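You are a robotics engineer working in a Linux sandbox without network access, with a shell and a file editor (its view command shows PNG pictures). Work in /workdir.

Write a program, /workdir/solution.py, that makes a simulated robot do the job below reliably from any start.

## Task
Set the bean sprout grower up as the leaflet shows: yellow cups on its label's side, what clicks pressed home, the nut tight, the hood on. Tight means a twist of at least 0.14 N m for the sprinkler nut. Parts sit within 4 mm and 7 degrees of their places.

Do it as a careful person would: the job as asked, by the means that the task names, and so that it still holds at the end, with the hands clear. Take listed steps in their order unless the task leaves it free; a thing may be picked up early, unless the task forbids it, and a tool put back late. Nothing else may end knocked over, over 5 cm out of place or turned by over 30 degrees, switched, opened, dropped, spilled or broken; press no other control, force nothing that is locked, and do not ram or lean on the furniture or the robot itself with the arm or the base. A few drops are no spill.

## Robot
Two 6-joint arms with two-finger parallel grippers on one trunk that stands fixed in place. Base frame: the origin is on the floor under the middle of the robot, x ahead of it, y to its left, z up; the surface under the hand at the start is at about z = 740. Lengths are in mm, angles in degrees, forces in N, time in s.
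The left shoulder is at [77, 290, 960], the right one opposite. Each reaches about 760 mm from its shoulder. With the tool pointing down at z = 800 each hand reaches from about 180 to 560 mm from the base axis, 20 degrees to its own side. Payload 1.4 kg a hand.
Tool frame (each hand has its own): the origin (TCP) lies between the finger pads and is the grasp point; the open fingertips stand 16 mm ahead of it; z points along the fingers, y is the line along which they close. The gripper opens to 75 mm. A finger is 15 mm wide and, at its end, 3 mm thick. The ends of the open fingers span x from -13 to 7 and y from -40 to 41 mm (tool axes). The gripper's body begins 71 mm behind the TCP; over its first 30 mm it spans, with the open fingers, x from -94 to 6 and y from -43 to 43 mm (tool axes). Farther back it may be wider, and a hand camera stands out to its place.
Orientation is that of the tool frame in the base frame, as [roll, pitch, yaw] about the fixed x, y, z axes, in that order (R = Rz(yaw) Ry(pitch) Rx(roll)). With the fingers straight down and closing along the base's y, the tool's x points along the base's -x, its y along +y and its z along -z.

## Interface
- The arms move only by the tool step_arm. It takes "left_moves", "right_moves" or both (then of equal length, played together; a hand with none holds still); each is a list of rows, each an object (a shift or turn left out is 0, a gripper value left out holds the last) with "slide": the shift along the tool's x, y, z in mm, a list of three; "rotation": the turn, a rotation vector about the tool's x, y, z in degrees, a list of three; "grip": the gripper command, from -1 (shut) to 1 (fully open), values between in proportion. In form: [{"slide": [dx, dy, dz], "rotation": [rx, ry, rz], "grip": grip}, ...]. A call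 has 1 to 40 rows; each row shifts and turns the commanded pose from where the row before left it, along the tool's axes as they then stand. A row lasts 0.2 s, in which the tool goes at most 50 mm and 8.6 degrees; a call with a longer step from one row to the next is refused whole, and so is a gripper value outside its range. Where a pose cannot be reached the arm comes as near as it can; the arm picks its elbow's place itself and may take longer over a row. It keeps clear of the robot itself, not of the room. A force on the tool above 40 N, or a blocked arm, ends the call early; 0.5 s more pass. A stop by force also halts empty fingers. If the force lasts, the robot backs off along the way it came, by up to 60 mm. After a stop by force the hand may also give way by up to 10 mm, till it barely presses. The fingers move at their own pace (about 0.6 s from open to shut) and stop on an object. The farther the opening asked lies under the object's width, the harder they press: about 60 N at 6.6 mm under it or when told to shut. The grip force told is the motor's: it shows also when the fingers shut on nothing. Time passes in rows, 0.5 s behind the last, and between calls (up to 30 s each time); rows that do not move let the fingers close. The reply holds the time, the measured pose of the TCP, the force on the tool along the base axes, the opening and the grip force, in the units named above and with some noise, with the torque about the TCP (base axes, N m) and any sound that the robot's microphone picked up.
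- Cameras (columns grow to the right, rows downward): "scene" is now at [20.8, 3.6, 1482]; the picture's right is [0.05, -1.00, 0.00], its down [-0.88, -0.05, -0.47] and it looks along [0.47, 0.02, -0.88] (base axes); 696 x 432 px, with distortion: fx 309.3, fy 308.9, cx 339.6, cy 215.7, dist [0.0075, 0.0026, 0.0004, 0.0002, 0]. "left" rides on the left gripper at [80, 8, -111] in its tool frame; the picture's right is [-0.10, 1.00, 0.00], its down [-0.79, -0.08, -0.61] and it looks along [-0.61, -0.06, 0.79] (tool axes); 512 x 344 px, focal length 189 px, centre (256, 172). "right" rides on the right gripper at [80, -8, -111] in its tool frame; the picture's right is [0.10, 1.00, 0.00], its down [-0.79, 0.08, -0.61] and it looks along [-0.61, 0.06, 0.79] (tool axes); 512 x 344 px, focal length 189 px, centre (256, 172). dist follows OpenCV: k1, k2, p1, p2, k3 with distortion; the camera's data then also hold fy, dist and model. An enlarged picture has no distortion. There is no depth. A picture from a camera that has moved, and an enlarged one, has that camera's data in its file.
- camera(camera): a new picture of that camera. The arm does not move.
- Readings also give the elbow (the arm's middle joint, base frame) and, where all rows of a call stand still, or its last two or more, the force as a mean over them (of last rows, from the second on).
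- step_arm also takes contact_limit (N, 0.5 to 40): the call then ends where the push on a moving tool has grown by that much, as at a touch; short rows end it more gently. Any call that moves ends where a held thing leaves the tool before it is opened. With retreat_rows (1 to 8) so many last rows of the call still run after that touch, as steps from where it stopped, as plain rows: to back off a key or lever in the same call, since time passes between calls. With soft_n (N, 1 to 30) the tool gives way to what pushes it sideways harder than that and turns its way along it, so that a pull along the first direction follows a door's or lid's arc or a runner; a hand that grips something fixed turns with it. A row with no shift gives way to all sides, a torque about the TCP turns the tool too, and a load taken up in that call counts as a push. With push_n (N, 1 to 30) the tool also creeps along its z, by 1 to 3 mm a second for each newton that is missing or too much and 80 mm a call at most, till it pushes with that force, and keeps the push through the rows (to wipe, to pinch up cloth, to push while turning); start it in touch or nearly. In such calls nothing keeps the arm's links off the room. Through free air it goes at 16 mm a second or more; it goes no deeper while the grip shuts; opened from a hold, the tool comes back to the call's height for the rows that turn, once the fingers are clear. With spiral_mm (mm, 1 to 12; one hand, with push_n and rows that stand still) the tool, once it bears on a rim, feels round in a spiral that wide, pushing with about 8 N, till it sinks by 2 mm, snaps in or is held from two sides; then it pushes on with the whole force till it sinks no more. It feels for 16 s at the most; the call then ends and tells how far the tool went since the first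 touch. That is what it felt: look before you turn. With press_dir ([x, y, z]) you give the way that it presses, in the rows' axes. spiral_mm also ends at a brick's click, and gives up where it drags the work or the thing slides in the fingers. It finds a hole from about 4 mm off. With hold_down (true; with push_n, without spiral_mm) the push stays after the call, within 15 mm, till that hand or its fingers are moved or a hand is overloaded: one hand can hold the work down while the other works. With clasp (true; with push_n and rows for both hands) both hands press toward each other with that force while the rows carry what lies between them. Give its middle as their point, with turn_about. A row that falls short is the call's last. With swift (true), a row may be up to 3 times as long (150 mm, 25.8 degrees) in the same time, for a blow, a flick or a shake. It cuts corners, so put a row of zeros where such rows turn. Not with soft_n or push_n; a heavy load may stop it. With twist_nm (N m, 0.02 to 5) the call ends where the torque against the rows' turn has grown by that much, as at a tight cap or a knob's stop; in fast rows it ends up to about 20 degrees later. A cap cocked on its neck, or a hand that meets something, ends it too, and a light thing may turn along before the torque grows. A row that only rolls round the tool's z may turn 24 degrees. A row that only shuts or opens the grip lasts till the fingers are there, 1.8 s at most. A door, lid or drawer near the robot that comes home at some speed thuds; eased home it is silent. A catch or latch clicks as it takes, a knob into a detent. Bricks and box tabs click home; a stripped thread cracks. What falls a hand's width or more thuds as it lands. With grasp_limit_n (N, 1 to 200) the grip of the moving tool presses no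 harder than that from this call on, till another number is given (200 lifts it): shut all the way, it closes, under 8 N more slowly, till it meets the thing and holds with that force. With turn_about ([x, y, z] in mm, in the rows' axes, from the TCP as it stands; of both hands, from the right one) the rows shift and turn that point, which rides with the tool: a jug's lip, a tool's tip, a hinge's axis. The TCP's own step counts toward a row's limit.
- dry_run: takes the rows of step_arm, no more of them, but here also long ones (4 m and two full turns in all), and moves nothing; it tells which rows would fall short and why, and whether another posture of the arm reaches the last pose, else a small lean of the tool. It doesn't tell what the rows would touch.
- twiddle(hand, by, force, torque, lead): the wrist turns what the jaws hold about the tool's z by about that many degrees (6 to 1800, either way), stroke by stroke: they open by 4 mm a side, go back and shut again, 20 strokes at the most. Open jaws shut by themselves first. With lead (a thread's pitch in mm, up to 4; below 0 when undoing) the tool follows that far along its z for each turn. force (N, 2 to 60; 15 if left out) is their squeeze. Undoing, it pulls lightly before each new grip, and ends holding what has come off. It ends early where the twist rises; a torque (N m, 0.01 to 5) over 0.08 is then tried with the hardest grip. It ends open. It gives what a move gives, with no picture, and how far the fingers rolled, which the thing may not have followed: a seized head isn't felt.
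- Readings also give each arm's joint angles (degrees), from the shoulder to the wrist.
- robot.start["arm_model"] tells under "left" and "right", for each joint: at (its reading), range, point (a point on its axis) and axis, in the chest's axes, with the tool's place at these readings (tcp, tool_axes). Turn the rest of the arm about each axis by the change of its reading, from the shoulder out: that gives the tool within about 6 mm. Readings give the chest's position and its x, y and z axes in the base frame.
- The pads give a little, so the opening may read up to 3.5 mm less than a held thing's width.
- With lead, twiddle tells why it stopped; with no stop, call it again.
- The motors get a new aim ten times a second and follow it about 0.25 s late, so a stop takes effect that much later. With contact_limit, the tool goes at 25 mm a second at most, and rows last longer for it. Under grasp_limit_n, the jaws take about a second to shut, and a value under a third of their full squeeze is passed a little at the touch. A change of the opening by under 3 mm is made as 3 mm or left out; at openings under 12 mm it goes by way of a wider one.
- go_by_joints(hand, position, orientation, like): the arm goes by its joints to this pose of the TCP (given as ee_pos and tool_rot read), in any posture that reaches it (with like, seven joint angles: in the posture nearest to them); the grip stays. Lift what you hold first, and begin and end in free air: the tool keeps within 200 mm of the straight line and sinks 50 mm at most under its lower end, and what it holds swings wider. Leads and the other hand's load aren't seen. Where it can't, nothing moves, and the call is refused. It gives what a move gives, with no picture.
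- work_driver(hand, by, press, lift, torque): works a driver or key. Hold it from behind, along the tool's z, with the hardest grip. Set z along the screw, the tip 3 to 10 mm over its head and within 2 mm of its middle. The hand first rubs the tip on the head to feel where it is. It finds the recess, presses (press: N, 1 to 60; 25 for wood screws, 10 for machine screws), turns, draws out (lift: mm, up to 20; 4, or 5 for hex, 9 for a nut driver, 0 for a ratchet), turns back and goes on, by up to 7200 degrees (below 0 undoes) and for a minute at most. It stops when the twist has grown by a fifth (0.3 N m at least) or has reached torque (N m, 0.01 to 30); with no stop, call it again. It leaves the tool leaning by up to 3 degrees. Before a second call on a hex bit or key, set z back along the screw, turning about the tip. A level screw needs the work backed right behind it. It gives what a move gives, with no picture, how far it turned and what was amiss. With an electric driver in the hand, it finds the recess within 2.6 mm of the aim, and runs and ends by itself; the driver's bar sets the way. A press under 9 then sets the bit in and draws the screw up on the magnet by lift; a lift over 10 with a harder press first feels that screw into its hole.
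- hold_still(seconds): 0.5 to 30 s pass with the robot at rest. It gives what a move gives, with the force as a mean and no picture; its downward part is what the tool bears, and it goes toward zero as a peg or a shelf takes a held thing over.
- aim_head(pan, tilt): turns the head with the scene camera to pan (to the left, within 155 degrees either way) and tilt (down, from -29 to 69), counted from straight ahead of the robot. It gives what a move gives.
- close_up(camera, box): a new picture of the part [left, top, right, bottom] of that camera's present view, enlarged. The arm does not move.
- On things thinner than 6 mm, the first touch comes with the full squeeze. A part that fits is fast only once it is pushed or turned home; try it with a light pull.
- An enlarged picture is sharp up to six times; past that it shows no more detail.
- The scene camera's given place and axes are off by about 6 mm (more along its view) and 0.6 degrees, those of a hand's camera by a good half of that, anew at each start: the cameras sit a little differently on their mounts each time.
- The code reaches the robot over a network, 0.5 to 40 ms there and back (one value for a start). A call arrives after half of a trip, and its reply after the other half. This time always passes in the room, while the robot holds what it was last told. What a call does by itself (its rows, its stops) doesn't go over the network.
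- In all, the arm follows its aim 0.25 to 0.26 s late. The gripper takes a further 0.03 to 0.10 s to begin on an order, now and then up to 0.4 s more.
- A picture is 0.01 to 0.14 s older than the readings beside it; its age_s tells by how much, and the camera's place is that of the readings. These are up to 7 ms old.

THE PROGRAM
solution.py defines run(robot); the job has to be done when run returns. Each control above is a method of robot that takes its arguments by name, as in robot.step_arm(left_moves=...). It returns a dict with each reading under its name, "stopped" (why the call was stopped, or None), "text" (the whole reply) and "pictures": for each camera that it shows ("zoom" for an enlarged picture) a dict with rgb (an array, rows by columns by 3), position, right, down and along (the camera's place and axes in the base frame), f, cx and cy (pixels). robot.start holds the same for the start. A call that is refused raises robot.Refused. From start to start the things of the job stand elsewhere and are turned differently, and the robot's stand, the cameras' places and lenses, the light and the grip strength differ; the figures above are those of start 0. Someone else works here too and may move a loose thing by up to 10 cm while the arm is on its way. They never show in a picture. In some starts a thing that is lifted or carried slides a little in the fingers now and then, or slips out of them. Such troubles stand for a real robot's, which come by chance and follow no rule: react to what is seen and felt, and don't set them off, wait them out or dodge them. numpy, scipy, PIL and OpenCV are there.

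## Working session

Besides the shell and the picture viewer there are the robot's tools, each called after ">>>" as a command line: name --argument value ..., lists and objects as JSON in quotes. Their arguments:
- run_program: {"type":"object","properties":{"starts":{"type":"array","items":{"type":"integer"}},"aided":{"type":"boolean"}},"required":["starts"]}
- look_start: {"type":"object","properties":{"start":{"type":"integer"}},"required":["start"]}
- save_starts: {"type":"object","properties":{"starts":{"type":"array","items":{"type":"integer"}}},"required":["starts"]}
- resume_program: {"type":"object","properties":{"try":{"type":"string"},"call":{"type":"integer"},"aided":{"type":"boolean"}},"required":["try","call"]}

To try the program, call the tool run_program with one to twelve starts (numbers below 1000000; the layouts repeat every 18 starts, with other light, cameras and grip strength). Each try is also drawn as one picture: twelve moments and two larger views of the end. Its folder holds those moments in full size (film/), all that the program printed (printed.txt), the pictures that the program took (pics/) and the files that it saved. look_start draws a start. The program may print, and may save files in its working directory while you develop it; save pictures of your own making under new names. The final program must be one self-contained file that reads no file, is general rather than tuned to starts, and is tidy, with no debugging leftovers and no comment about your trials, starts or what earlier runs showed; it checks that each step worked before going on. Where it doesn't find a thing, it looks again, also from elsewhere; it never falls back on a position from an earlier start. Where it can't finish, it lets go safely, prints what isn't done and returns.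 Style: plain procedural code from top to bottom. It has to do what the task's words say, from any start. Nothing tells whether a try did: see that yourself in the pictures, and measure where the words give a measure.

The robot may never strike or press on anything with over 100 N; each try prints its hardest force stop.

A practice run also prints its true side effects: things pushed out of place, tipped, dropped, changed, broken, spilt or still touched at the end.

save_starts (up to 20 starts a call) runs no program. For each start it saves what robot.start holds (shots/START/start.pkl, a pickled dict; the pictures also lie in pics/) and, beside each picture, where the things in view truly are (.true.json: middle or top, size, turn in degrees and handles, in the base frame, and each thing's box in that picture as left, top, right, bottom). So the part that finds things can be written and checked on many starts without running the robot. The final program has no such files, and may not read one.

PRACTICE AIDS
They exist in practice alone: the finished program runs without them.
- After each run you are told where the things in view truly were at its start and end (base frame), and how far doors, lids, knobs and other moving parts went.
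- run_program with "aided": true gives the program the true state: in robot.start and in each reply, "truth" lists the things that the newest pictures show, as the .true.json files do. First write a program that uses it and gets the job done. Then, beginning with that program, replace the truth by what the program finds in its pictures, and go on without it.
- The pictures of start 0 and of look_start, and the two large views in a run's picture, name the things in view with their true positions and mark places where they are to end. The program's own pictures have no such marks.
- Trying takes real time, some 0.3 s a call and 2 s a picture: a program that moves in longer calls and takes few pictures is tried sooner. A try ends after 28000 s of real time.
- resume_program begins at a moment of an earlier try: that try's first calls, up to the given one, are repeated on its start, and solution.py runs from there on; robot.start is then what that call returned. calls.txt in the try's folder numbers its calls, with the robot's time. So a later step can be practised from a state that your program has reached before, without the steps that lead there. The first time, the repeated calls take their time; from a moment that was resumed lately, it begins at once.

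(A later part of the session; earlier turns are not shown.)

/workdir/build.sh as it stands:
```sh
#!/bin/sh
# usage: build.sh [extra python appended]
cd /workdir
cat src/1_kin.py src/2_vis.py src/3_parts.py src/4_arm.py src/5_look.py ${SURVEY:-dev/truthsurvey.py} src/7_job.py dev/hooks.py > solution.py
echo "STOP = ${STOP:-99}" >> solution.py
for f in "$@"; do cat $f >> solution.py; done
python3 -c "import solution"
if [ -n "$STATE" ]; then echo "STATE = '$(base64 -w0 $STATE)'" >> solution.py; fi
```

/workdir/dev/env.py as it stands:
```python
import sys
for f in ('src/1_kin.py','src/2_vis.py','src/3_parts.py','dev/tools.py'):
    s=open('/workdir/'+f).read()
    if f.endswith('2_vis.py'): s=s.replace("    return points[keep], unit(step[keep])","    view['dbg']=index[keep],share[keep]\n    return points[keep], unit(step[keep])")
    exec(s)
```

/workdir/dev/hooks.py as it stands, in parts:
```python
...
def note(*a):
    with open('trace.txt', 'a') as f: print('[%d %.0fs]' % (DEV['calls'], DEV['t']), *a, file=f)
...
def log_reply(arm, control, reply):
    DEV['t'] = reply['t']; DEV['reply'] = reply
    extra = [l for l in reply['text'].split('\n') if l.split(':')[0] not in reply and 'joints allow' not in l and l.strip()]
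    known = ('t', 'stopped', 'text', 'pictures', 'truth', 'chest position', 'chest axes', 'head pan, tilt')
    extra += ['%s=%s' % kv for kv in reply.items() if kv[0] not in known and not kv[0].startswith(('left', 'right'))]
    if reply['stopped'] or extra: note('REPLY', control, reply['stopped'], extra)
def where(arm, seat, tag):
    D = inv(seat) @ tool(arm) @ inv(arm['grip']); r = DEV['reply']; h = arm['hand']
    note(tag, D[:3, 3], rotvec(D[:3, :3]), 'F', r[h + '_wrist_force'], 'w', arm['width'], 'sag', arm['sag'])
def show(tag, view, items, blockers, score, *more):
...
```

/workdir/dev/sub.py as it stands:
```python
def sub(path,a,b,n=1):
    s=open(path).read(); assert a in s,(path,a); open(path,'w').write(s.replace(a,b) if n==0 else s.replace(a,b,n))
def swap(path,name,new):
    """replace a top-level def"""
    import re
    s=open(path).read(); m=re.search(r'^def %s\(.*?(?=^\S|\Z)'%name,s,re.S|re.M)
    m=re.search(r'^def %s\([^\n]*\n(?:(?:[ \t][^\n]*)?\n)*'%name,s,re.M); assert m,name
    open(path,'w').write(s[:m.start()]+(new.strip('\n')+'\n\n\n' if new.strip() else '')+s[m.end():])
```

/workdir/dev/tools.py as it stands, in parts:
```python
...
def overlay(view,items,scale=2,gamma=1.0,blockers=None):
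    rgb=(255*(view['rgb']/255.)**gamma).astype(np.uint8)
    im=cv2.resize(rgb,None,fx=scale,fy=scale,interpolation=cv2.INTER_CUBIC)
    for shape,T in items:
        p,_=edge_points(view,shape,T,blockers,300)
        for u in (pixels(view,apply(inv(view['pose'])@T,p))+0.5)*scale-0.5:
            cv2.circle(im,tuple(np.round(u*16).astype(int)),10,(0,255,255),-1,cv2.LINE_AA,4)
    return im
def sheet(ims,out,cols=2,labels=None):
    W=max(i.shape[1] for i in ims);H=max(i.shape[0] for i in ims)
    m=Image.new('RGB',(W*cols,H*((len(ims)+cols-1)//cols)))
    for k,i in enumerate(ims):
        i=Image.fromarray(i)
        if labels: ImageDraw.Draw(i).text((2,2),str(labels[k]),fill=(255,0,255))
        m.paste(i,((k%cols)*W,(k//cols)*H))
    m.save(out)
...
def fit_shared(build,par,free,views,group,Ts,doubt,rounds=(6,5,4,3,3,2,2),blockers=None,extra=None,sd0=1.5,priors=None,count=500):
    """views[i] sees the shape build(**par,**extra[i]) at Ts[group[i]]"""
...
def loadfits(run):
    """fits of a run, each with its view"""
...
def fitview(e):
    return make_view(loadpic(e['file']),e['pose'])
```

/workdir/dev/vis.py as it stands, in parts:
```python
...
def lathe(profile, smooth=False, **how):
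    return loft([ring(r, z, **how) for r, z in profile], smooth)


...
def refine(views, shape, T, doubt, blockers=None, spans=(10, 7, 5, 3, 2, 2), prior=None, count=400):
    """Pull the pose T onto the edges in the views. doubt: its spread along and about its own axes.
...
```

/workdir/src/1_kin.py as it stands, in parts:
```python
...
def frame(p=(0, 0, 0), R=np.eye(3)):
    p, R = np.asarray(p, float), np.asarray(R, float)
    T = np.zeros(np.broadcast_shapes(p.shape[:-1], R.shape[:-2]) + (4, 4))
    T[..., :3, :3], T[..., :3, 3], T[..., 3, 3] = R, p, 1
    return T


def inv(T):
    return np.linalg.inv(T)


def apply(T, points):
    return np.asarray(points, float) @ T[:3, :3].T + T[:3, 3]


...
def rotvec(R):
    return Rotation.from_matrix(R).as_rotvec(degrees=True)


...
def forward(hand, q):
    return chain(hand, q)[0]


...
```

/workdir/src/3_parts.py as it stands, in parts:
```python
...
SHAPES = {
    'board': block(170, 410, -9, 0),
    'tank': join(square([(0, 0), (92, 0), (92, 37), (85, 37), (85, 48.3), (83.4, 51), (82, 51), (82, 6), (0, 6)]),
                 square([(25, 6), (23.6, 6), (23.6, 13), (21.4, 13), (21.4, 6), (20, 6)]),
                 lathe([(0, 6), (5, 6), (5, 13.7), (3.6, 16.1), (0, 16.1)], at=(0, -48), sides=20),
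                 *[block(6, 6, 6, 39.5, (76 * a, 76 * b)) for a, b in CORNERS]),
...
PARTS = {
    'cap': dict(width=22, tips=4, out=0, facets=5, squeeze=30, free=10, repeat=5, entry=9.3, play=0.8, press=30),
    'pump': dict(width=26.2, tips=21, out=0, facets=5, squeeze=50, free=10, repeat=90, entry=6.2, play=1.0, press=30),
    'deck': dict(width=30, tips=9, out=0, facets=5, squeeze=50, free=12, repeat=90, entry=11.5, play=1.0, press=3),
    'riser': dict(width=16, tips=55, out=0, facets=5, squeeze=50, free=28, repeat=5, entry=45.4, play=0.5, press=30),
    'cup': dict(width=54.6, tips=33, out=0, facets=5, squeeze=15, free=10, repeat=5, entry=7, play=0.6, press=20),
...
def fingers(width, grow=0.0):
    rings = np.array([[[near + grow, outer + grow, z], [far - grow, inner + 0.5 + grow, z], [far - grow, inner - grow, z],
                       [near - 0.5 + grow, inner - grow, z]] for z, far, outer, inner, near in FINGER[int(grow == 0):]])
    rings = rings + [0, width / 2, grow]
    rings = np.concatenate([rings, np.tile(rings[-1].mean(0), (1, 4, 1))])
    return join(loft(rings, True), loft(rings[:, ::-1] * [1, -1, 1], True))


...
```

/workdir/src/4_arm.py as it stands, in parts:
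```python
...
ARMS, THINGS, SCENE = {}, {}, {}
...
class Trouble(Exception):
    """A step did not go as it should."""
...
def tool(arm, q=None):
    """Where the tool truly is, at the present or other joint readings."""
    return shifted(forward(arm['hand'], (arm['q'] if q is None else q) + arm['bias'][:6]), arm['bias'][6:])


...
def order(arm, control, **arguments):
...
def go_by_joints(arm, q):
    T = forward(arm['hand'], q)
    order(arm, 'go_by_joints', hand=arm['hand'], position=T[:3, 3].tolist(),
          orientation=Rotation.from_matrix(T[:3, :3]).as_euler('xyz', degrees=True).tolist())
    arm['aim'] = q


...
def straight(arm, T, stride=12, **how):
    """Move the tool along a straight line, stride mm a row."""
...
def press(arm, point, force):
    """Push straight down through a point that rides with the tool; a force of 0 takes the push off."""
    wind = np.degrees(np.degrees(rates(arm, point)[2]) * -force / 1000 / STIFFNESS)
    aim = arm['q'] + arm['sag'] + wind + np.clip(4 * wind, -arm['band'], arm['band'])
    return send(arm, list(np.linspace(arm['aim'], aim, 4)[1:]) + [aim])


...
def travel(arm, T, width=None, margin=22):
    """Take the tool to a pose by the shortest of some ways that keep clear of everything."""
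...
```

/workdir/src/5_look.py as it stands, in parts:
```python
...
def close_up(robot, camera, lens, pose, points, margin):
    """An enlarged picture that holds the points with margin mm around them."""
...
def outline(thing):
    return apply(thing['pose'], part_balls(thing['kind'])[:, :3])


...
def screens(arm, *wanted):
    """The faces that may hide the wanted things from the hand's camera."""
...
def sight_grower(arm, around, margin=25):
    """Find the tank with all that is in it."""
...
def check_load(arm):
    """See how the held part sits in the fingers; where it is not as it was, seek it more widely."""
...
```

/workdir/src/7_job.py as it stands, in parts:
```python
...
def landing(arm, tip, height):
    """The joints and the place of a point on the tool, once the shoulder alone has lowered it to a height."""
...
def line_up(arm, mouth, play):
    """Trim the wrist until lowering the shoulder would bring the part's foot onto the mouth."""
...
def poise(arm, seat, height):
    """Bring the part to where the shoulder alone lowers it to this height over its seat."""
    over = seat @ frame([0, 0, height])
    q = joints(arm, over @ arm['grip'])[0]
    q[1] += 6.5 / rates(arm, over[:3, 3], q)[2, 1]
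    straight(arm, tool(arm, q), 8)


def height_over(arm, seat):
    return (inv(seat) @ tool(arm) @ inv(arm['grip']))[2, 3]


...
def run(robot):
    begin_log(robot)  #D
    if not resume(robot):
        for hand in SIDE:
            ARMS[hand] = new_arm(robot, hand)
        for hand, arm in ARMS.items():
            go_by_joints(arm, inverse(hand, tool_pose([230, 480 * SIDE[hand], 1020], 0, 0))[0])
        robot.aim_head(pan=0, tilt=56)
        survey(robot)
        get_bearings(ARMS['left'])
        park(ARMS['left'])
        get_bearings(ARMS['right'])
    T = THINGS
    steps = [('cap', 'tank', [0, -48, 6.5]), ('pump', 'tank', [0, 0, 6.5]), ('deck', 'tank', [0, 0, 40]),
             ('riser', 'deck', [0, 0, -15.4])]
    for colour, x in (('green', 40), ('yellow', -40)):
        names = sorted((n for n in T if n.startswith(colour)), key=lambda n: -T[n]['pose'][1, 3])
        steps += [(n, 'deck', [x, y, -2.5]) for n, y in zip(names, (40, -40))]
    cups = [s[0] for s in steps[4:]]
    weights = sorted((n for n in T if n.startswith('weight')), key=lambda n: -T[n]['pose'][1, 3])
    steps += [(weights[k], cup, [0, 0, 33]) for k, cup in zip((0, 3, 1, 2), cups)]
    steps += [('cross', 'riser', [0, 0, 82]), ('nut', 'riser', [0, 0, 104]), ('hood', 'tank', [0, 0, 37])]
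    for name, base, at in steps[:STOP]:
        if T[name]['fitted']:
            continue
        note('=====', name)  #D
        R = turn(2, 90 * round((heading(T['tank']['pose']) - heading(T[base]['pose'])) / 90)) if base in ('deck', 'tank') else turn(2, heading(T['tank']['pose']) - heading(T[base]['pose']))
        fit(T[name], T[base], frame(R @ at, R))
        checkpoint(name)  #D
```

View /tmp/m.jpg

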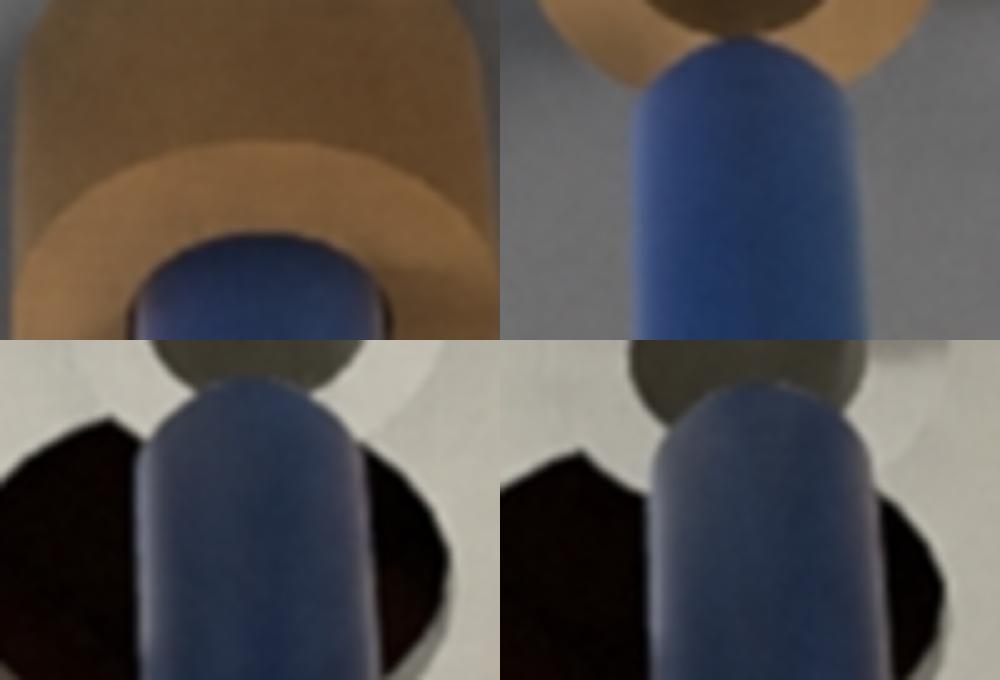

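```bash
cd /workdir && cat > /tmp/a.py <<'E'
exec(open('/workdir/dev/env.py').read())
F=loadfits('runs/012_start1')
def build(r0,h,R,H,rs,L,rt,lt): return lathe([(0,0),(r0,0),(R,h),(R,H),(rs,H),(rs,L-lt),(rt,L),(0,L)],sides=24)
views=[];Ts=[];bl=[]
for n in (13,14,17):
    e=F[n];v=fitview(e);views.append(v);Ts.append(e['things']['riser'][1]);a=e['arms']['left']
    bl.append(apply(a['tool'],fingers(a['width'],0.8)['faces']))
for h in (2,3,4):
  par,T2=fit_shared(build,dict(r0=6.8,h=h,R=8,H=82,rs=3.9,L=107,rt=2.9,lt=1),['r0','h','H','rs','L'],views,[0,1,2],[T.copy() for T in Ts],[1,1,1,1,1,1],blockers=bl,rounds=(4,3,3,2,2,2))
  print([((inv(a)@b)[:3,3]) for a,b in zip(Ts,T2)])
sheet([overlay(v,[(build(**par),T)],2,0.8,b) for v,T,b in zip(views,T2,bl)][1:],'/tmp/m.jpg',2)
E
python3 /tmp/a.py; python3 - <<'E'
import json
d=json.load(open('/workdir/shots/1/pics/000_scene.true.json'))
for t in (d if isinstance(d,list) else d['things']): print({k:v for k,v in t.items() if k!='box'})
E
```

```text
r0=8.08(0.22) h=0.92(1.47) H=82.43(0.40) rs=3.82(0.04) L=107.38(0.39) score 0.74 min 0.70
[array([ 0.09, -0.48, -0.3 ]), array([ 0.02, -0.44, -0.35]), array([ 0.45,  0.1 , -0.33])]
r0=8.01(0.22) h=3.58(1.49) H=82.51(0.39) rs=3.82(0.04) L=107.46(0.39) score 0.74 min 0.70
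[array([ 0.07, -0.49, -0.38]), array([-0.01, -0.45, -0.39]), array([ 0.41,  0.1 , -0.35])]
r0=7.89(0.20) h=5.09(1.47) H=82.60(0.38) rs=3.82(0.04) L=107.53(0.38) score 0.74 min 0.70
[array([-0.02, -0.49, -0.44]), array([-0.05, -0.47, -0.48]), array([ 0.41,  0.1 , -0.44])]
{'name': 'cup deck', 'centre': [430.0, 225.0, 764.0], 'size': [159.0, 159.0, 30.0], 'yaw': -90.0, 'tilt': 0, 'foot_top_z': [749.0, 779.0]}
{'name': 'soybean cup', 'centre': [322.0, 474.0, 767.0], 'size': [58.0, 58.0, 55.0], 'yaw': -67.0, 'tilt': 0, 'foot_top_z': [740.0, 795.0]}
{'name': 'bean weight', 'centre': [257.0, 168.0, 764.0], 'size': [46.0, 46.0, 31.0], 'yaw': -63.0, 'tilt': 0, 'foot_top_z': [749.0, 780.0]}
{'name': 'soybean cup', 'centre': [255.0, -160.0, 776.0], 'size': [58.0, 58.0, 55.0], 'yaw': -90.0, 'tilt': 0, 'foot_top_z': [749.0, 804.0]}
{'name': 'bean weight', 'centre': [255.0, 78.0, 764.0], 'size': [46.0, 46.0, 31.0], 'yaw': -90.0, 'tilt': 0, 'foot_top_z': [749.0, 780.0]}
{'name': 'mung bean cup', 'centre': [287.0, -250.0, 776.0], 'size': [58.0, 58.0, 55.0], 'yaw': -13.0, 'tilt': 0, 'foot_top_z': [749.0, 804.0]}
{'name': 'bean weight', 'centre': [255.0, 1.0, 764.0], 'size': [46.0, 46.0, 31.0], 'yaw': -90.0, 'tilt': 0, 'foot_top_z': [749.0, 780.0]}
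{'name': 'mung bean cup', 'centre': [265.0, 291.0, 776.0], 'size': [58.0, 58.0, 55.0], 'yaw': -123.0, 'tilt': 0, 'foot_top_z': [749.0, 804.0]}
{'name': 'bean weight', 'centre': [216.0, -71.0, 764.0], 'size': [46.0, 46.0, 31.0], 'yaw': -149.0, 'tilt': 0, 'foot_top_z': [749.0, 780.0]}
{'name': 'sprinkler cross', 'centre': [255.0, -355.0, 762.0], 'size': [90.0, 90.0, 10.0], 'yaw': -90.0, 'tilt': 0, 'foot_top_z': [757.0, 767.0]}
{'name': 'smoked hood', 'centre': [430.0, -222.0, 813.0], 'size': [181.0, 181.0, 129.0], 'yaw': -90.0, 'tilt': 0, 'foot_top_z': [749.0, 878.0]}
{'name': 'drain cap', 'centre': [340.0, -355.0, 759.0], 'size': [22.0, 22.0, 20.0], 'yaw': -90.0, 'tilt': 0, 'foot_top_z': [749.0, 769.0]}
{'name': 'water pump', 'centre': [588.0, 330.0, 755.0], 'size': [40.0, 40.0, 30.0], 'yaw': -108.0, 'tilt': 0, 'foot_top_z': [740.0, 770.0]}
{'name': 'riser pipe', 'centre': [400.0, 362.0, 802.0], 'size': [16.0, 16.0, 107.0], 'yaw': -90.0, 'tilt': 0, 'foot_top_z': [749.0, 856.0]}
{'name': 'sprinkler nut', 'centre': [470.0, -392.0, 756.0], 'size': [30.0, 30.0, 15.0], 'yaw': -63.0, 'tilt': 0, 'foot_top_z': [749.0, 764.0]}
{'name': 'grey sprouter board', 'centre': [370.0, 0.0, 754.0], 'size': [820.0, 340.0, 29.0], 'yaw': -90.0, 'tilt': 0, 'foot_top_z': [740.0, 769.0]}
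```

View /tmp/m.jpg

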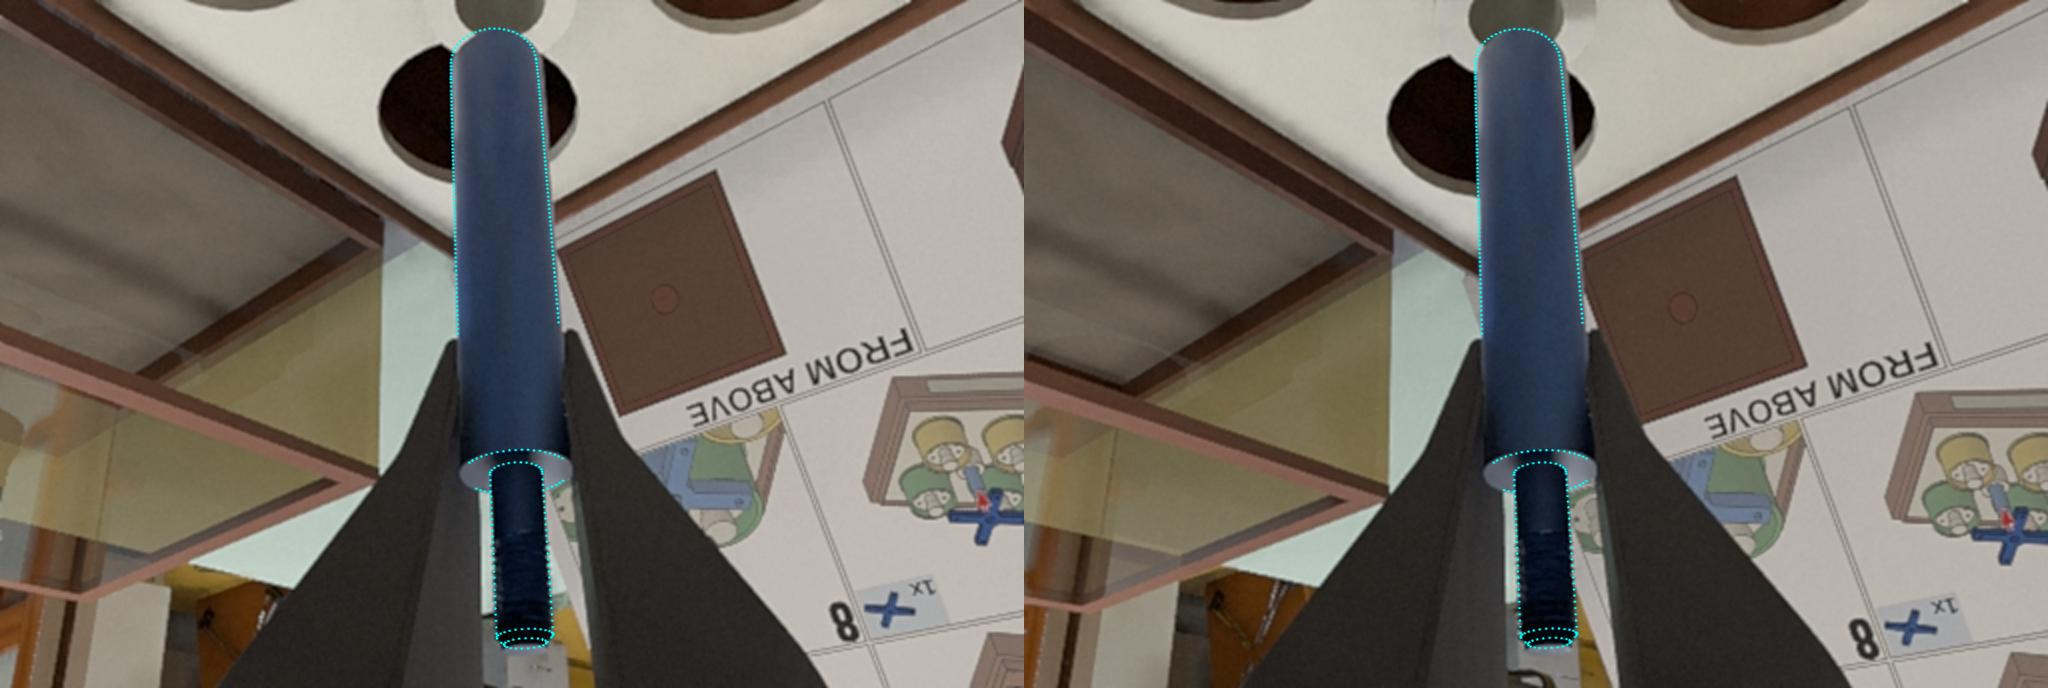

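```bash
cd /workdir && cat > solution.py <<'E'
import numpy as np
from scipy.spatial.transform import Rotation
def run(robot):
    r=robot.start
    def rep(r,tag):
        print(tag,r['t'],r['left_ee_pos'],r['left_tool_rot'],r['left_wrist_force'],r['left_width'],r['stopped'],r.get('heard'),[l for l in r['text'].split('\n') if not l.startswith(('left','right','chest','head','t:'))])
    rep(r,'start')
    R=Rotation.from_euler('xyz',r['left_tool_rot'],degrees=True).as_matrix()
    d=(R.T@[0,0,-1.]).tolist()
    robot.close_up(camera='left',box=[190,40,330,134])
    r=robot.step_arm(left_moves=[{}]*5,push_n=6,spiral_mm=4,press_dir=d); rep(r,'spiral')
    robot.camera(camera='left')
    r=robot.step_arm(left_moves=[{}]*5,push_n=20,spiral_mm=4,press_dir=d); rep(r,'spiral')
    robot.camera(camera='left')
E
```

```text
(no output)
```

>>> resume_program --try "012_start1" --call 153 --aided true

```text
start 1: the program ran to its end; ended at 233 s after 5 calls; force stops 0; side effects: sprout pipe is still touched; picture: runs/013_start1/film.png
truly, at the start (base frame, mm): cup deck middle [430.0, 225.0, 764.0], turned -90.0 degrees; soybean cup middle [322.0, 474.0, 767.0], turned -67.0 degrees; bean weight middle [257.0, 168.0, 764.0], turned -63.0 degrees; soybean cup middle [255.0, -160.0, 776.0], turned -90.0 degrees; bean weight middle [255.0, 78.0, 764.0], turned -90.0 degrees; mung bean cup middle [287.0, -250.0, 776.0], turned -13.0 degrees; bean weight middle [255.0, 1.0, 764.0], turned -90.0 degrees; mung bean cup middle [265.0, 291.0, 776.0], turned -123.0 degrees; bean weight middle [216.0, -71.0, 764.0], turned -149.0 degrees; sprinkler cross middle [255.0, -355.0, 762.0], turned -90.0 degrees; smoked hood middle [430.0, -222.0, 813.0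], turned -90.0 degrees; drain cap middle [340.0, -355.0, 759.0], turned -90.0 degrees; water pump middle [588.0, 330.0, 755.0], turned -108.0 degrees; riser pipe middle [400.0, 362.0, 802.0], turned -90.0 degrees; sprinkler nut middle [470.0, -392.0, 756.0], turned -63.0 degrees; grey sprouter board middle [370.0, 0.0, 754.0], turned -90.0 degrees
truly, at the end (base frame, mm): cup deck middle [429.0, 1.0, 804.0], turned -90.0 degrees; bean weight middle [257.0, 168.0, 764.0], turned -63.0 degrees; soybean cup middle [255.0, -160.0, 776.0], turned -90.0 degrees; bean weight middle [255.0, 78.0, 764.0], turned -90.0 degrees; mung bean cup middle [287.0, -250.0, 776.0], turned -13.0 degrees; bean weight middle [255.0, 1.0, 764.0], turned -90.0 degrees; mung bean cup middle [265.0, 291.0, 776.0], turned -123.0 degrees; bean weight middle [216.0, -71.0, 764.0], turned -149.0 degrees; sprinkler cross middle [255.0, -355.0, 762.0], turned -90.0 degrees; smoked hood middle [430.0, -222.0, 813.0], turned -90.0 degrees; drain cap middle [430.0, -48.0, 765.0], turned 18.0 degrees; water pump middle [430.0, 0.0, 770.0], turned -90.0 degrees; riser pipe middle [429.0, 1.0, 829.0], turned -140.0 degrees; sprinkler nut middle [470.0, -392.0, 756.0], turned -63.0 degrees; sprouter tank middle [430.0, 0.0, 774.0], turned -90.0 degrees; grey sprouter board middle [370.0, 0.0, 754.0], turned -90.0 degrees
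start 209.4 [427.7, 0.1, 894.8] [-178.9, 26.5, 145.8] [-1.1, 0.4, 3.4] 14.4 None None []
spiral 226.6 [426.9, -1.4, 894.0] [-178.2, 28.5, 146.1] [-3.0, 3.0, 8.4] 14.4 None None ['the left tool went since the first touch: [0.9, 0.5, 0.1]']
spiral 233.2 [428.7, -2.7, 851.5] [-178.3, 32.1, 146.3] [-0.6, 0.5, 1.8] 14.4 stopped in row 5 (left hand): it sank and bears again, or is held from two sides; the commanded pose is now the measured one snap ['the left tool went since the first touch: [1.2, -1.5, -43.9]', 'heard: snap', 'stopped in row 5 (left hand): it sank and bears again, or is held from two sides; the commanded pose is now the measured one']
```

```bash
cd /workdir
cat > /tmp/e.py <<'E'
exec(open('/workdir/dev/sub.py').read())
p='/workdir/src/4_arm.py'
swap(p,'send','''
def send(arm, aims, width=None, pressing=False, **how):
    """Order the joints through these aims, and the fingers to a width. Gives whether a click was heard."""
    rows, pose, click = [], forward(arm['hand'], arm['aim']), False
    for aim in aims:
        step = inv(pose) @ forward(arm['hand'], aim)
        count = 1 + int(max(np.linalg.norm(step[:3, 3]) / 44, np.linalg.norm(rotvec(step[:3, :3])) / 7.6))
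        for T in forward(arm['hand'], np.linspace(arm['aim'], aim, count + 1)[1:]):
            step, pose = (inv(pose) @ T).round(9), T
            rows.append(dict(slide=step[:3, 3].tolist(), rotation=rotvec(step[:3, :3]).tolist()))
        arm['aim'] = aim
    if width is not None:
        rows[0]['grip'] = float(np.clip(width / 37.5 - 1, -1, 1))
    for k in range(0, len(rows), 40):
        reply = order(arm, 'step_arm', **{arm['hand'] + '_moves': rows[k:k + 40]}, **how)
        click = click or clicked(reply)
        if reply['stopped']:
            go_by_joints(arm, arm['q'] + arm['sag'])
            if pressing:
                break
            raise Trouble('the %s arm was stopped: %s' % (arm['hand'], reply['stopped']))
    return click


def clicked(reply):
    return any(word in str(reply.get('heard')) for word in ('snap', 'click'))
''')
sub(p,"return send(arm, list(np.linspace(arm['aim'], aim, 4)[1:]) + [aim])","""return send(arm, list(np.linspace(arm['aim'], aim, 4)[1:]) + [aim], pressing=True)


def feel_in(arm, force):
    \"\"\"Feel round in a spiral until the held part sinks, and push it on. Gives whether a click was heard.\"\"\"
    down = -tool(arm)[2, :3]
    reply = order(arm, 'step_arm', **{arm['hand'] + '_moves': [{}] * 5}, push_n=force, spiral_mm=4, press_dir=down.tolist())
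    go_by_joints(arm, arm['q'] + arm['sag'])
    return clicked(reply)""")
p='/workdir/src/7_job.py'
swap(p,'insert','''
def look_at_work(arm, base):
    """Find the base and the held part afresh."""
    wide = sight_grower(arm, outline(base), 10)
    near = check_load(arm)
    blockers = screens(arm, base)
    T, score, info = refine([wide, near], SHAPES[base['kind']], base['pose'], [1, 1, 0.5, 0.3, 0.3, 0.5], blockers, (5, 4, 3, 3, 2, 2))
    show('base', wide, [(SHAPES[base['kind']], T)], blockers, score, (inv(base['pose']) @ T)[:3, 3], np.sqrt(np.diag(np.linalg.inv(info + 1e-2 * np.eye(6)))))  #D
    base['pose'] = T


def insert(arm, base, place):
    """Bring the held part into its place, which is given in the frame of the base."""
    thing = arm['held']
    part = PARTS[thing['kind']]
    entry, click = part['entry'], False
    travel(arm, base['pose'] @ place @ frame([0, 0, entry + 22]) @ arm['grip'])
    check_load(arm)
    sight_grower(arm, outline(THINGS['tank']))
    for attempt in range(6):
        poise(arm, base['pose'] @ place, entry)
        look_at_work(arm, base)
        seat = base['pose'] @ place
        mouth = apply(seat, [0, 0, entry])
        line_up(arm, mouth, part['play'])
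        q = landing(arm, inv(arm['grip'])[:3, 3], mouth[2] - 9)[0]
        aim = q + arm['sag'] + np.eye(6)[1] * arm['band']
        send(arm, list(np.linspace(arm['q'] + arm['sag'], aim, 5)) + [aim])
        where(arm, seat, 'lowered')  #D
        if height_over(arm, seat) > entry - 4:
            press(arm, mouth, 3)
            where(arm, seat, 'pushed')  #D
            press(arm, mouth, 0)
            where(arm, seat, 'eased')  #D
        if height_over(arm, seat) > entry - 3:
            click = feel_in(arm, 12)
            where(arm, seat, 'felt')  #D
        if height_over(arm, seat) < entry - 3:
            break
    else:
        raise Trouble('the %s does not go in' % thing['name'])
    if not click:
        straight(arm, seat @ frame([0, 0, -2]) @ arm['grip'], 6, free=False)
        where(arm, seat, 'down')  #D
        if height_over(arm, seat) > 6:
            click = feel_in(arm, 12)
            where(arm, seat, 'felt')  #D
    for force in (3, 6, 10, 15, 20, 25, 30):
        if force > part['press'] or click:
            break
        click = press(arm, apply(tool(arm), [0, 0, 9]), force)
        where(arm, seat, 'press %d' % force)  #D
    press(arm, apply(tool(arm), [0, 0, 9]), 0)
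    where(arm, seat, 'eased')  #D
    return seat
''')
sub(p,'[0, 0, -15.4]','[0, 0, -14]')
sub('/workdir/src/3_parts.py','entry=45.4','entry=44')
sub('/workdir/dev/hooks.py',"'w', arm['width'], 'sag', arm['sag'])","'w', arm['width'])")
sub('/workdir/dev/hooks.py',"if reply['stopped'] or extra: note(","extra = [e for e in extra if not e.startswith(('stops so far', 'stopped in'))]\n    if reply['stopped'] or extra: note(")
E
python3 /tmp/e.py && STOP=13 STATE=runs/012_start1/state_0128_deck.pkl ./build.sh
```

```text
(no output)
```

>>> resume_program --try "012_start1" --call 128 --aided true

```text
start 1: the program crashed; ended at 340 s after 116 calls; force stops 0; side effects: sprout pipe is still touched; picture: runs/014_start1/film.png
truly, at the start (base frame, mm): cup deck middle [430.0, 225.0, 764.0], turned -90.0 degrees; soybean cup middle [322.0, 474.0, 767.0], turned -67.0 degrees; bean weight middle [257.0, 168.0, 764.0], turned -63.0 degrees; soybean cup middle [255.0, -160.0, 776.0], turned -90.0 degrees; bean weight middle [255.0, 78.0, 764.0], turned -90.0 degrees; mung bean cup middle [287.0, -250.0, 776.0], turned -13.0 degrees; bean weight middle [255.0, 1.0, 764.0], turned -90.0 degrees; mung bean cup middle [265.0, 291.0, 776.0], turned -123.0 degrees; bean weight middle [216.0, -71.0, 764.0], turned -149.0 degrees; sprinkler cross middle [255.0, -355.0, 762.0], turned -90.0 degrees; smoked hood middle [430.0, -222.0, 813.0], turned -90.0 degrees; drain cap middle [340.0, -355.0, 759.0], turned -90.0 degrees; water pump middle [588.0, 330.0, 755.0], turned -108.0 degrees; riser pipe middle [400.0, 362.0, 802.0], turned -90.0 degrees; sprinkler nut middle [470.0, -392.0, 756.0], turned -63.0 degrees; grey sprouter board middle [370.0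, 0.0, 754.0], turned -90.0 degrees
truly, at the end (base frame, mm): cup deck middle [428.0, 5.0, 804.0], turned -91.0 degrees; soybean cup middle [322.0, 474.0, 767.0], turned -67.0 degrees; bean weight middle [257.0, 168.0, 764.0], turned -63.0 degrees; soybean cup middle [255.0, -160.0, 776.0], turned -90.0 degrees; bean weight middle [255.0, 78.0, 764.0], turned -90.0 degrees; mung bean cup middle [403.0, -160.0, 776.0], turned -16.0 degrees; bean weight middle [255.0, 1.0, 764.0], turned -90.0 degrees; mung bean cup middle [467.0, 45.0, 809.0], turned -117.0 degrees; bean weight middle [216.0, -71.0, 764.0], turned -149.0 degrees; sprinkler cross middle [255.0, -355.0, 762.0], turned -90.0 degrees; smoked hood middle [528.0, -184.0, 813.0], turned -91.0 degrees; drain cap middle [428.0, -42.0, 765.0], turned 18.0 degrees; water pump middle [428.0, 6.0, 770.0], turned -90.0 degrees; riser pipe middle [428.0, 6.0, 829.0], turned -142.0 degrees; sprinkler nut middle [470.0, -392.0, 756.0], turned -63.0 degrees; sprouter tank middle [428.0, 6.0, 774.0], turned -90.0 degrees
Traceback (most recent call last):
  File "solution.py", line 1068, in run
    fit(T[name], T[base], frame(R @ at, R))
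    ~~~^^^^^^^^^^^^^^^^^^^^^^^^^^^^^^^^^^^^
  File "solution.py", line 1015, in fit
    park(other)
    ~~~~^^^^^^^
  File "solution.py", line 677, in park
    travel(arm, T)
    ~~~~~~^^^^^^^^
  File "solution.py", line 669, in travel
    raise Trouble('no free way for the %s arm' % arm['hand'])
<run_path>.Trouble: no free way for the right arm
```

```bash
cd /workdir && cut -c1-200 runs/014_start1/trace.txt | grep -v ' line \| miss '
```

```text
[128 0s] ===== riser
[128 0s] grip left riser lean 20 yaw 15 325 cost 50 25 25
[128 0s] grip right riser lean -35 yaw 0 0 cost inf inf inf
[128 0s] travel left [383.81 357.66 858.06] len 411 lack 0.0
[130 179s] v001 sight 0.80 [ 0.49  3.09 -3.16] [0.74 0.62 2.8 ] [4.75 4.12 2.5  1.08 1.12 2.1 ]
[132 181s] v002 near 0.76 [ 0.15 -0.6   0.43] [-0.19  2.24 -5.37]
[135 184s] width 14.4
[137 186s] v003 load 0.79 [ 0.11 -0.32  0.63] [0.26 0.19 0.55] [0.55 0.1  0.72 2.   0.45 5.55] 14.4 52.8
[137 186s] travel left [426.8    0.71 914.94] len 385 lack 0.0
[139 191s] v004 load 0.70 [-0.15 -0.19  0.14] [0.42 0.01 0.48] [0.68 0.11 0.88 2.47 0.59 6.87] 14.4 53.1
[140 191s] v005 sight 0.62 [ 0.92 -0.28  0.45] [-0.69 -0.04  0.02] [4.13 3.94 2.78 0.57 0.56 1.22]
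[142 193s] v006 sight 0.64 [ 0.72  0.82 -0.43] [-0.17 -0.12  0.28] [3.57 3.5  2.41 0.5  0.5  1.2 ]
[143 193s] v007 load 0.71 [-0.06 -0.05  0.17] [0.26 0.18 0.74] [0.62 0.09 0.78 2.64 0.52 7.31] 14.4 52.8
[143 193s] v008 base 0.76 [-0.04  0.04 -0.05] [0.09 0.08 0.15 0.1  0.11 0.07]
[148 202s] lowered [-0.65 -0.75 41.55] [ 0.15  0.66 -1.73] F [-2.6, 1.2, 3.9] w 14.4
[149 204s] pushed [-1.   -1.2  41.25] [ 0.03  0.73 -1.76] F [0.6, -1.5, 6.6] w 14.4
[150 205s] eased [-0.28 -0.75 42.65] [ 0.08  0.54 -1.76] F [-2.9, 1.8, -0.8] w 14.4
[151 214s] REPLY step_arm stopped in row 5 (left hand): it sank and bears again, or is held from two sides; the commanded pose is now the measured one ['the left tool went since the first touch=[3.5, 
[152 215s] felt [ 3.99 -1.38 -1.28] [-0.45  0.7  -1.84] F [-1.0, 0.6, -1.1] w 14.4
[153 216s] eased [ 3.99 -1.24 -1.18] [-0.45  0.7  -1.74] F [-1.7, -1.3, -0.5] w 14.4
[157 218s] v009 sight 0.56 [-0.22 -1.65  1.26] [-0.27  0.08  0.02] [3.47 3.41 2.38 0.48 0.49 1.19]
[157 218s] v010 placed 0.71 [ -0.75   0.43 -14.36] [-0.02 -0.01  0.03]
[157 218s] checkpoint riser
[157 218s] ===== green cup 2
[157 218s] grip left green cup 2 lean 20 yaw 35 5 cost 52 25 27
[157 218s] grip right green cup 2 lean 35 yaw 105 35 cost 57 25 25
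[157 218s] travel left [248.25 290.42 836.06] len 340 lack 0.0
[159 223s] v011 sight 0.60 [-2.26  1.4  -1.17] [0.41 0.9  0.89] [4.15 4.17 2.9  1.08 1.1  2.1 ]
[161 225s] v012 near 0.47 [-0.64 -0.4   0.32] [ 3.85  1.99 -3.65]
[165 230s] width 53.2
[167 232s] v013 load 0.54 [-0.25 -0.18 -0.07] [ 0.01 -0.11  0.36] [0.22 0.1  0.29 0.93 0.19 2.43] 53.2 13.2
[168 232s] v014 load 0.56 [-0.4  -0.18  0.14] [ 1.01 -0.14  3.39] [0.24 0.11 0.32 1.12 0.22 3.05] 53.2 13.2
[168 232s] travel left [467.25  38.61 866.48] len 361 lack 0.0
[170 236s] v015 load 0.54 [ 0.09 -0.02 -0.07] [0.4  0.06 0.64] [0.21 0.09 0.27 0.9  0.18 2.47] 53.2 13.6
[171 236s] v016 load 0.58 [ 0.04 -0.06 -0.03] [1.35 0.06 3.33] [0.23 0.11 0.31 1.09 0.22 2.97] 53.2 13.6
[172 236s] v017 sight 0.64 [-0.42 -0.34 -0.62] [ 0.12  0.16 -0.19] [3.87 3.67 2.87 0.54 0.57 1.22]
[174 239s] v018 sight 0.66 [-0.9  -0.77 -0.31] [0.23 0.15 0.03] [3.47 3.3  2.37 0.48 0.52 1.19]
[175 239s] v019 load 0.56 [ 0.3   0.09 -0.33] [0.16 0.15 0.83] [0.19 0.08 0.24 0.9  0.17 2.41] 53.2 13.3
[175 239s] v020 base 0.73 [ 0.05  0.05 -0.17] [0.13 0.06 0.15 0.09 0.12 0.09]
[183 252s] lowered [-1.73  0.47 -1.33] [-1.71  0.63  2.39] F [-2.4, 1.8, 0.0] w 53.2
[184 253s] down [-0.22  2.25 -3.73] [-0.23  0.23  0.48] F [3.5, -2.3, -0.2] w 53.2
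[185 255s] press 3 [-1.39  3.25 -6.43] [-0.28  0.45  0.61] F [-3.5, 2.3, 3.0] w 53.2
[186 256s] press 6 [-1.89  3.51 -6.83] [-0.27  0.58  0.64] F [-2.1, 1.6, 8.0] w 53.2
[187 257s] press 10 [-2.2   3.08 -7.64] [-0.33  0.66  0.64] F [0.7, -0.5, 13.0] w 53.2
[188 259s] press 15 [ -4.06   2.73 -12.84] [-0.51  1.03  0.68] F [-0.3, 0.9, 14.4] w 53.2
[189 260s] press 20 [ -8.78   1.08 -25.85] [-1.03  2.28  0.8 ] F [0.0, -0.2, 16.5] w 52.8
[190 261s] eased [ -4.56   2.13 -22.07] [-0.96  1.43  1.04] F [-1.8, 1.1, 2.3] w 52.8
[194 264s] v021 sight 0.62 [-0.6  -0.62  1.67] [-0.1   0.22 -0.3 ] [3.44 3.25 2.35 0.47 0.51 1.18]
[194 264s] v022 placed 0.70 [40.68 41.25 -8.47] [ 0.26 -0.01 -0.17]
[194 264s] checkpoint green cup 2
[194 264s] ===== green cup 1
[194 264s] grip left green cup 1 lean 35 yaw 255 330 cost 60 29 25
[194 264s] grip right green cup 1 lean 25 yaw 290 350 cost 54 25 28
[194 264s] travel left [ 230.  480. 1020.] len 545 lack 0.0
[195 270s] travel right [ 266.45 -252.52  834.53] len 299 lack 0.0
[197 273s] v023 sight 0.58 [-0.26 -1.69 -2.7 ] [0.05 0.56 3.01] [3.76 4.46 3.24 1.11 1.1  2.09]
[199 275s] v024 near 0.54 [ 0.4   0.62 -0.05] [ 4.51 -0.58 -7.4 ]
[203 280s] width 53.2
[205 282s] v025 load 0.54 [ 0.46  0.12 -0.16] [ 0.01  0.26 -0.24] [0.19 0.38 0.26 1.06 0.17 2.37] 53.2 15.1
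[206 282s] v026 load 0.57 [ 0.46  0.15 -0.15] [0.15 0.28 0.01] [0.23 0.44 0.32 1.25 0.21 2.79] 53.2 15.1
[206 282s] travel right [458.38 -40.83 868.9 ] len 442 lack 0.0
[208 284s] v027 load 0.53 [ 0.22  0.07 -0.27] [0.35 0.04 0.66] [0.21 0.37 0.29 1.16 0.18 2.53] 53.2 15.4
[209 284s] v028 load 0.54 [-0.39  1.02  0.44] [ 2.53 -0.18  6.33] [0.23 0.47 0.35 1.4  0.24 3.16] 53.2 15.4
[210 284s] v029 sight 0.66 [ 4.57  1.68 -4.14] [-0.3   0.16 -0.14] [4.85 3.84 3.88 0.52 0.59 1.21]
[213 287s] v030 sight 0.67 [ 0.16 -0.27 -2.24] [0.02 0.22 0.08] [3.94 3.36 3.29 0.45 0.56 1.13]
[214 287s] v031 load 0.53 [ 0.07  0.05 -0.12] [0.36 0.   0.65] [0.21 0.34 0.29 1.11 0.18 2.46] 53.2 15.0
[215 287s] v032 load 0.56 [-0.15  0.92  0.12] [ 2.94 -0.02  6.9 ] [0.25 0.45 0.35 1.46 0.23 3.18] 53.2 15.0
[215 287s] v033 base 0.38 [-0.26 -0.4   0.11] [1.43 1.46 0.74 0.19 0.32 0.26]
[228 303s] lowered [-289.85   63.23   45.63] [ 2.04  0.74 12.51] F [-0.8, 0.6, -2.2] w 53.2
[229 304s] pushed [-289.93   63.18   45.73] [ 2.04  0.74 12.51] F [0.0, 1.1, -1.5] w 53.2
[230 305s] eased [-258.81   46.66   66.76] [-1.95 -6.14 13.02] F [-0.4, -0.1, -3.0] w 53.2
[232 319s] felt [-249.18   50.4   -19.58] [-0.48 -5.55 13.94] F [-2.3, -1.7, -2.0] w 53.2
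[234 329s] down [-115.46   26.11  -29.39] [ 2.97 25.04  1.39] F [-12.8, -15.4, 12.1] w 52.8
[235 331s] press 3 [-122.31   21.95  -28.34] [-0.49 29.78  2.61] F [-3.7, -5.5, 19.2] w 52.8
[236 332s] press 6 [-124.4   17.3  -24.8] [-4.63 33.44  3.94] F [-3.6, -5.0, 23.1] w 52.8
[237 333s] press 10 [-125.61   12.92  -20.86] [-9.05 36.95  5.19] F [-3.3, -3.8, 26.2] w 52.8
[238 335s] press 15 [-127.21    9.69  -17.89] [-13.38  40.68   6.29] F [-2.6, -4.2, 30.7] w 52.8
[239 336s] press 20 [-128.42    8.48  -16.74] [-16.87  43.36   6.39] F [-5.0, -6.9, 35.7] w 52.8
[240 337s] eased [-129.7     0.59   -0.2 ] [-21.32  45.71   5.49] F [-5.1, -11.3, 15.8] w 52.8
[244 340s] v034 sight 0.39 [ 3.67 10.52 -3.58] [-0.19 -0.52  0.46] [3.08 3.32 3.42 0.48 0.66 1.12]
[244 340s] v035 placed 0.00 [ 40.  -40.   -2.5] [-0.  0. -0.]
[244 340s] checkpoint green cup 1
[244 340s] ===== yellow cup 1
[244 340s] grip left yellow cup 1 lean 20 yaw 15 325 cost 50 25 25
[244 340s] grip right yellow cup 1 lean -35 yaw 0 0 cost inf inf inf
[244 340s] travel right [ 230. -480. 1020.] len 474 lack 18.7
```

View /workdir/runs/014_start1/film.png

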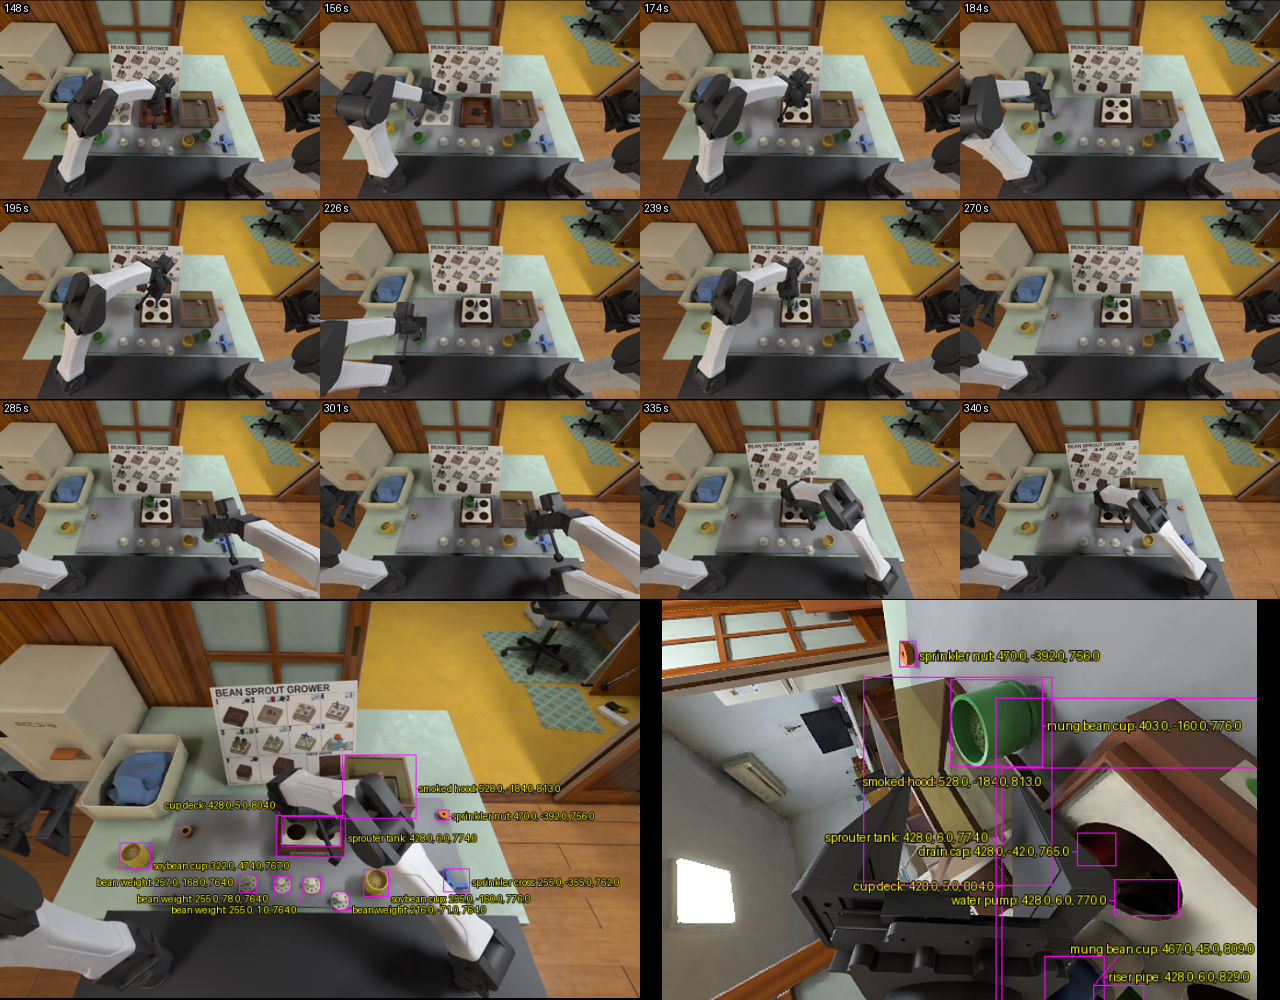

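```bash
cd /workdir && sed -n 200,235p runs/014_start1/calls.txt | tr '\n' ';'; grep -n 'line' runs/014_start1/trace.txt | sed -n 12,30p; cat > /tmp/a.py <<'E'
exec(open('/workdir/dev/env.py').read())
F=loadfits('runs/014_start1')
for n in range(25,35):
    e=F[n];a=e['arms']['right'];print(n,e['tag'],a['q'],a['tool'][:3,3])
E
python3 /tmp/a.py
```

```text
200 276.0 s step_arm;201 277.3 s step_arm;202 278.2 s step_arm;203 280.1 s step_arm;204 281.6 s step_arm;205 281.7 s close_up;206 281.8 s close_up;207 283.5 s step_arm;208 283.5 s close_up;209 283.7 s close_up;210 284.0 s close_up;211 285.1 s step_arm;212 286.8 s step_arm;213 286.9 s close_up;214 287.3 s close_up;215 287.4 s close_up;216 288.8 s step_arm;217 289.5 s step_arm;218 290.8 s step_arm;219 292.1 s step_arm;220 293.5 s step_arm;221 294.8 s step_arm;222 296.1 s step_arm;223 297.4 s step_arm;224 298.7 s step_arm;225 300.0 s step_arm;226 301.3 s step_arm;227 302.6 s step_arm;228 303.3 s step_arm;229 304.1 s step_arm;230 305.4 s step_arm;231 317.9 s step_arm;232 318.6 s go_by_joints;233 327.2 s step_arm;234 328.9 s step_arm;235 330.8 s step_arm;56:[181 249s] line [-1.61  0.74] gap 6.5
57:[182 251s] line [-0.31  0.41] gap 6.3
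90:[215 287s] line [208.08 186.83] gap 12.9
91:[216 289s] line [228.17 223.35] gap 35.3
92:[217 290s] line [229.52 222.88] gap 35.1
93:[218 291s] line [229.66 223.08] gap 35.3
94:[219 292s] line [229.65 223.57] gap 35.3
95:[220 294s] line [230.  223.7] gap 35.6
96:[221 295s] line [230.08 223.72] gap 35.7
97:[222 296s] line [230.16 223.82] gap 35.8
98:[223 297s] line [230.24 223.83] gap 35.9
99:[224 299s] line [230.52 223.77] gap 36.0
100:[225 300s] line [230.6  223.79] gap 36.1
101:[226 301s] line [230.44 223.79] gap 36.2
25 load [ 13.21 -10.48 153.26  14.04  -2.11  -6.05] [ 275.67 -251.28  821.66]
26 load [ 13.16 -10.48 153.26  14.04  -2.09  -6.04] [ 275.68 -251.42  821.66]
27 load [ 13.84 -22.07 150.4   28.53  -2.1   -7.16] [ 258.18 -252.21  860.71]
28 load [ 13.83 -22.08 150.4   28.7   -2.1   -7.17] [ 257.49 -252.4   860.57]
29 sight [ 13.84 -22.07 150.41  28.72  -2.1   -7.18] [ 257.34 -252.41  860.51]
30 sight [ 20.75 -16.48 147.42  27.14  -4.78 -15.36] [ 265.41 -224.45  858.49]
31 load [ 20.78 -16.42 147.4   27.11  -4.82 -15.42] [ 266.09 -223.97  859.13]
32 load [ 20.78 -16.42 147.4   27.1   -4.81 -15.42] [ 266.09 -223.96  859.14]
33 base [ 20.78 -16.42 147.4   27.1   -4.81 -15.42] [ 266.09 -223.96  859.14]
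34 sight [ 47.58  63.42  59.41  86.99 -54.06 -51.  ] [ 393.23 -104.22  835.82]
```

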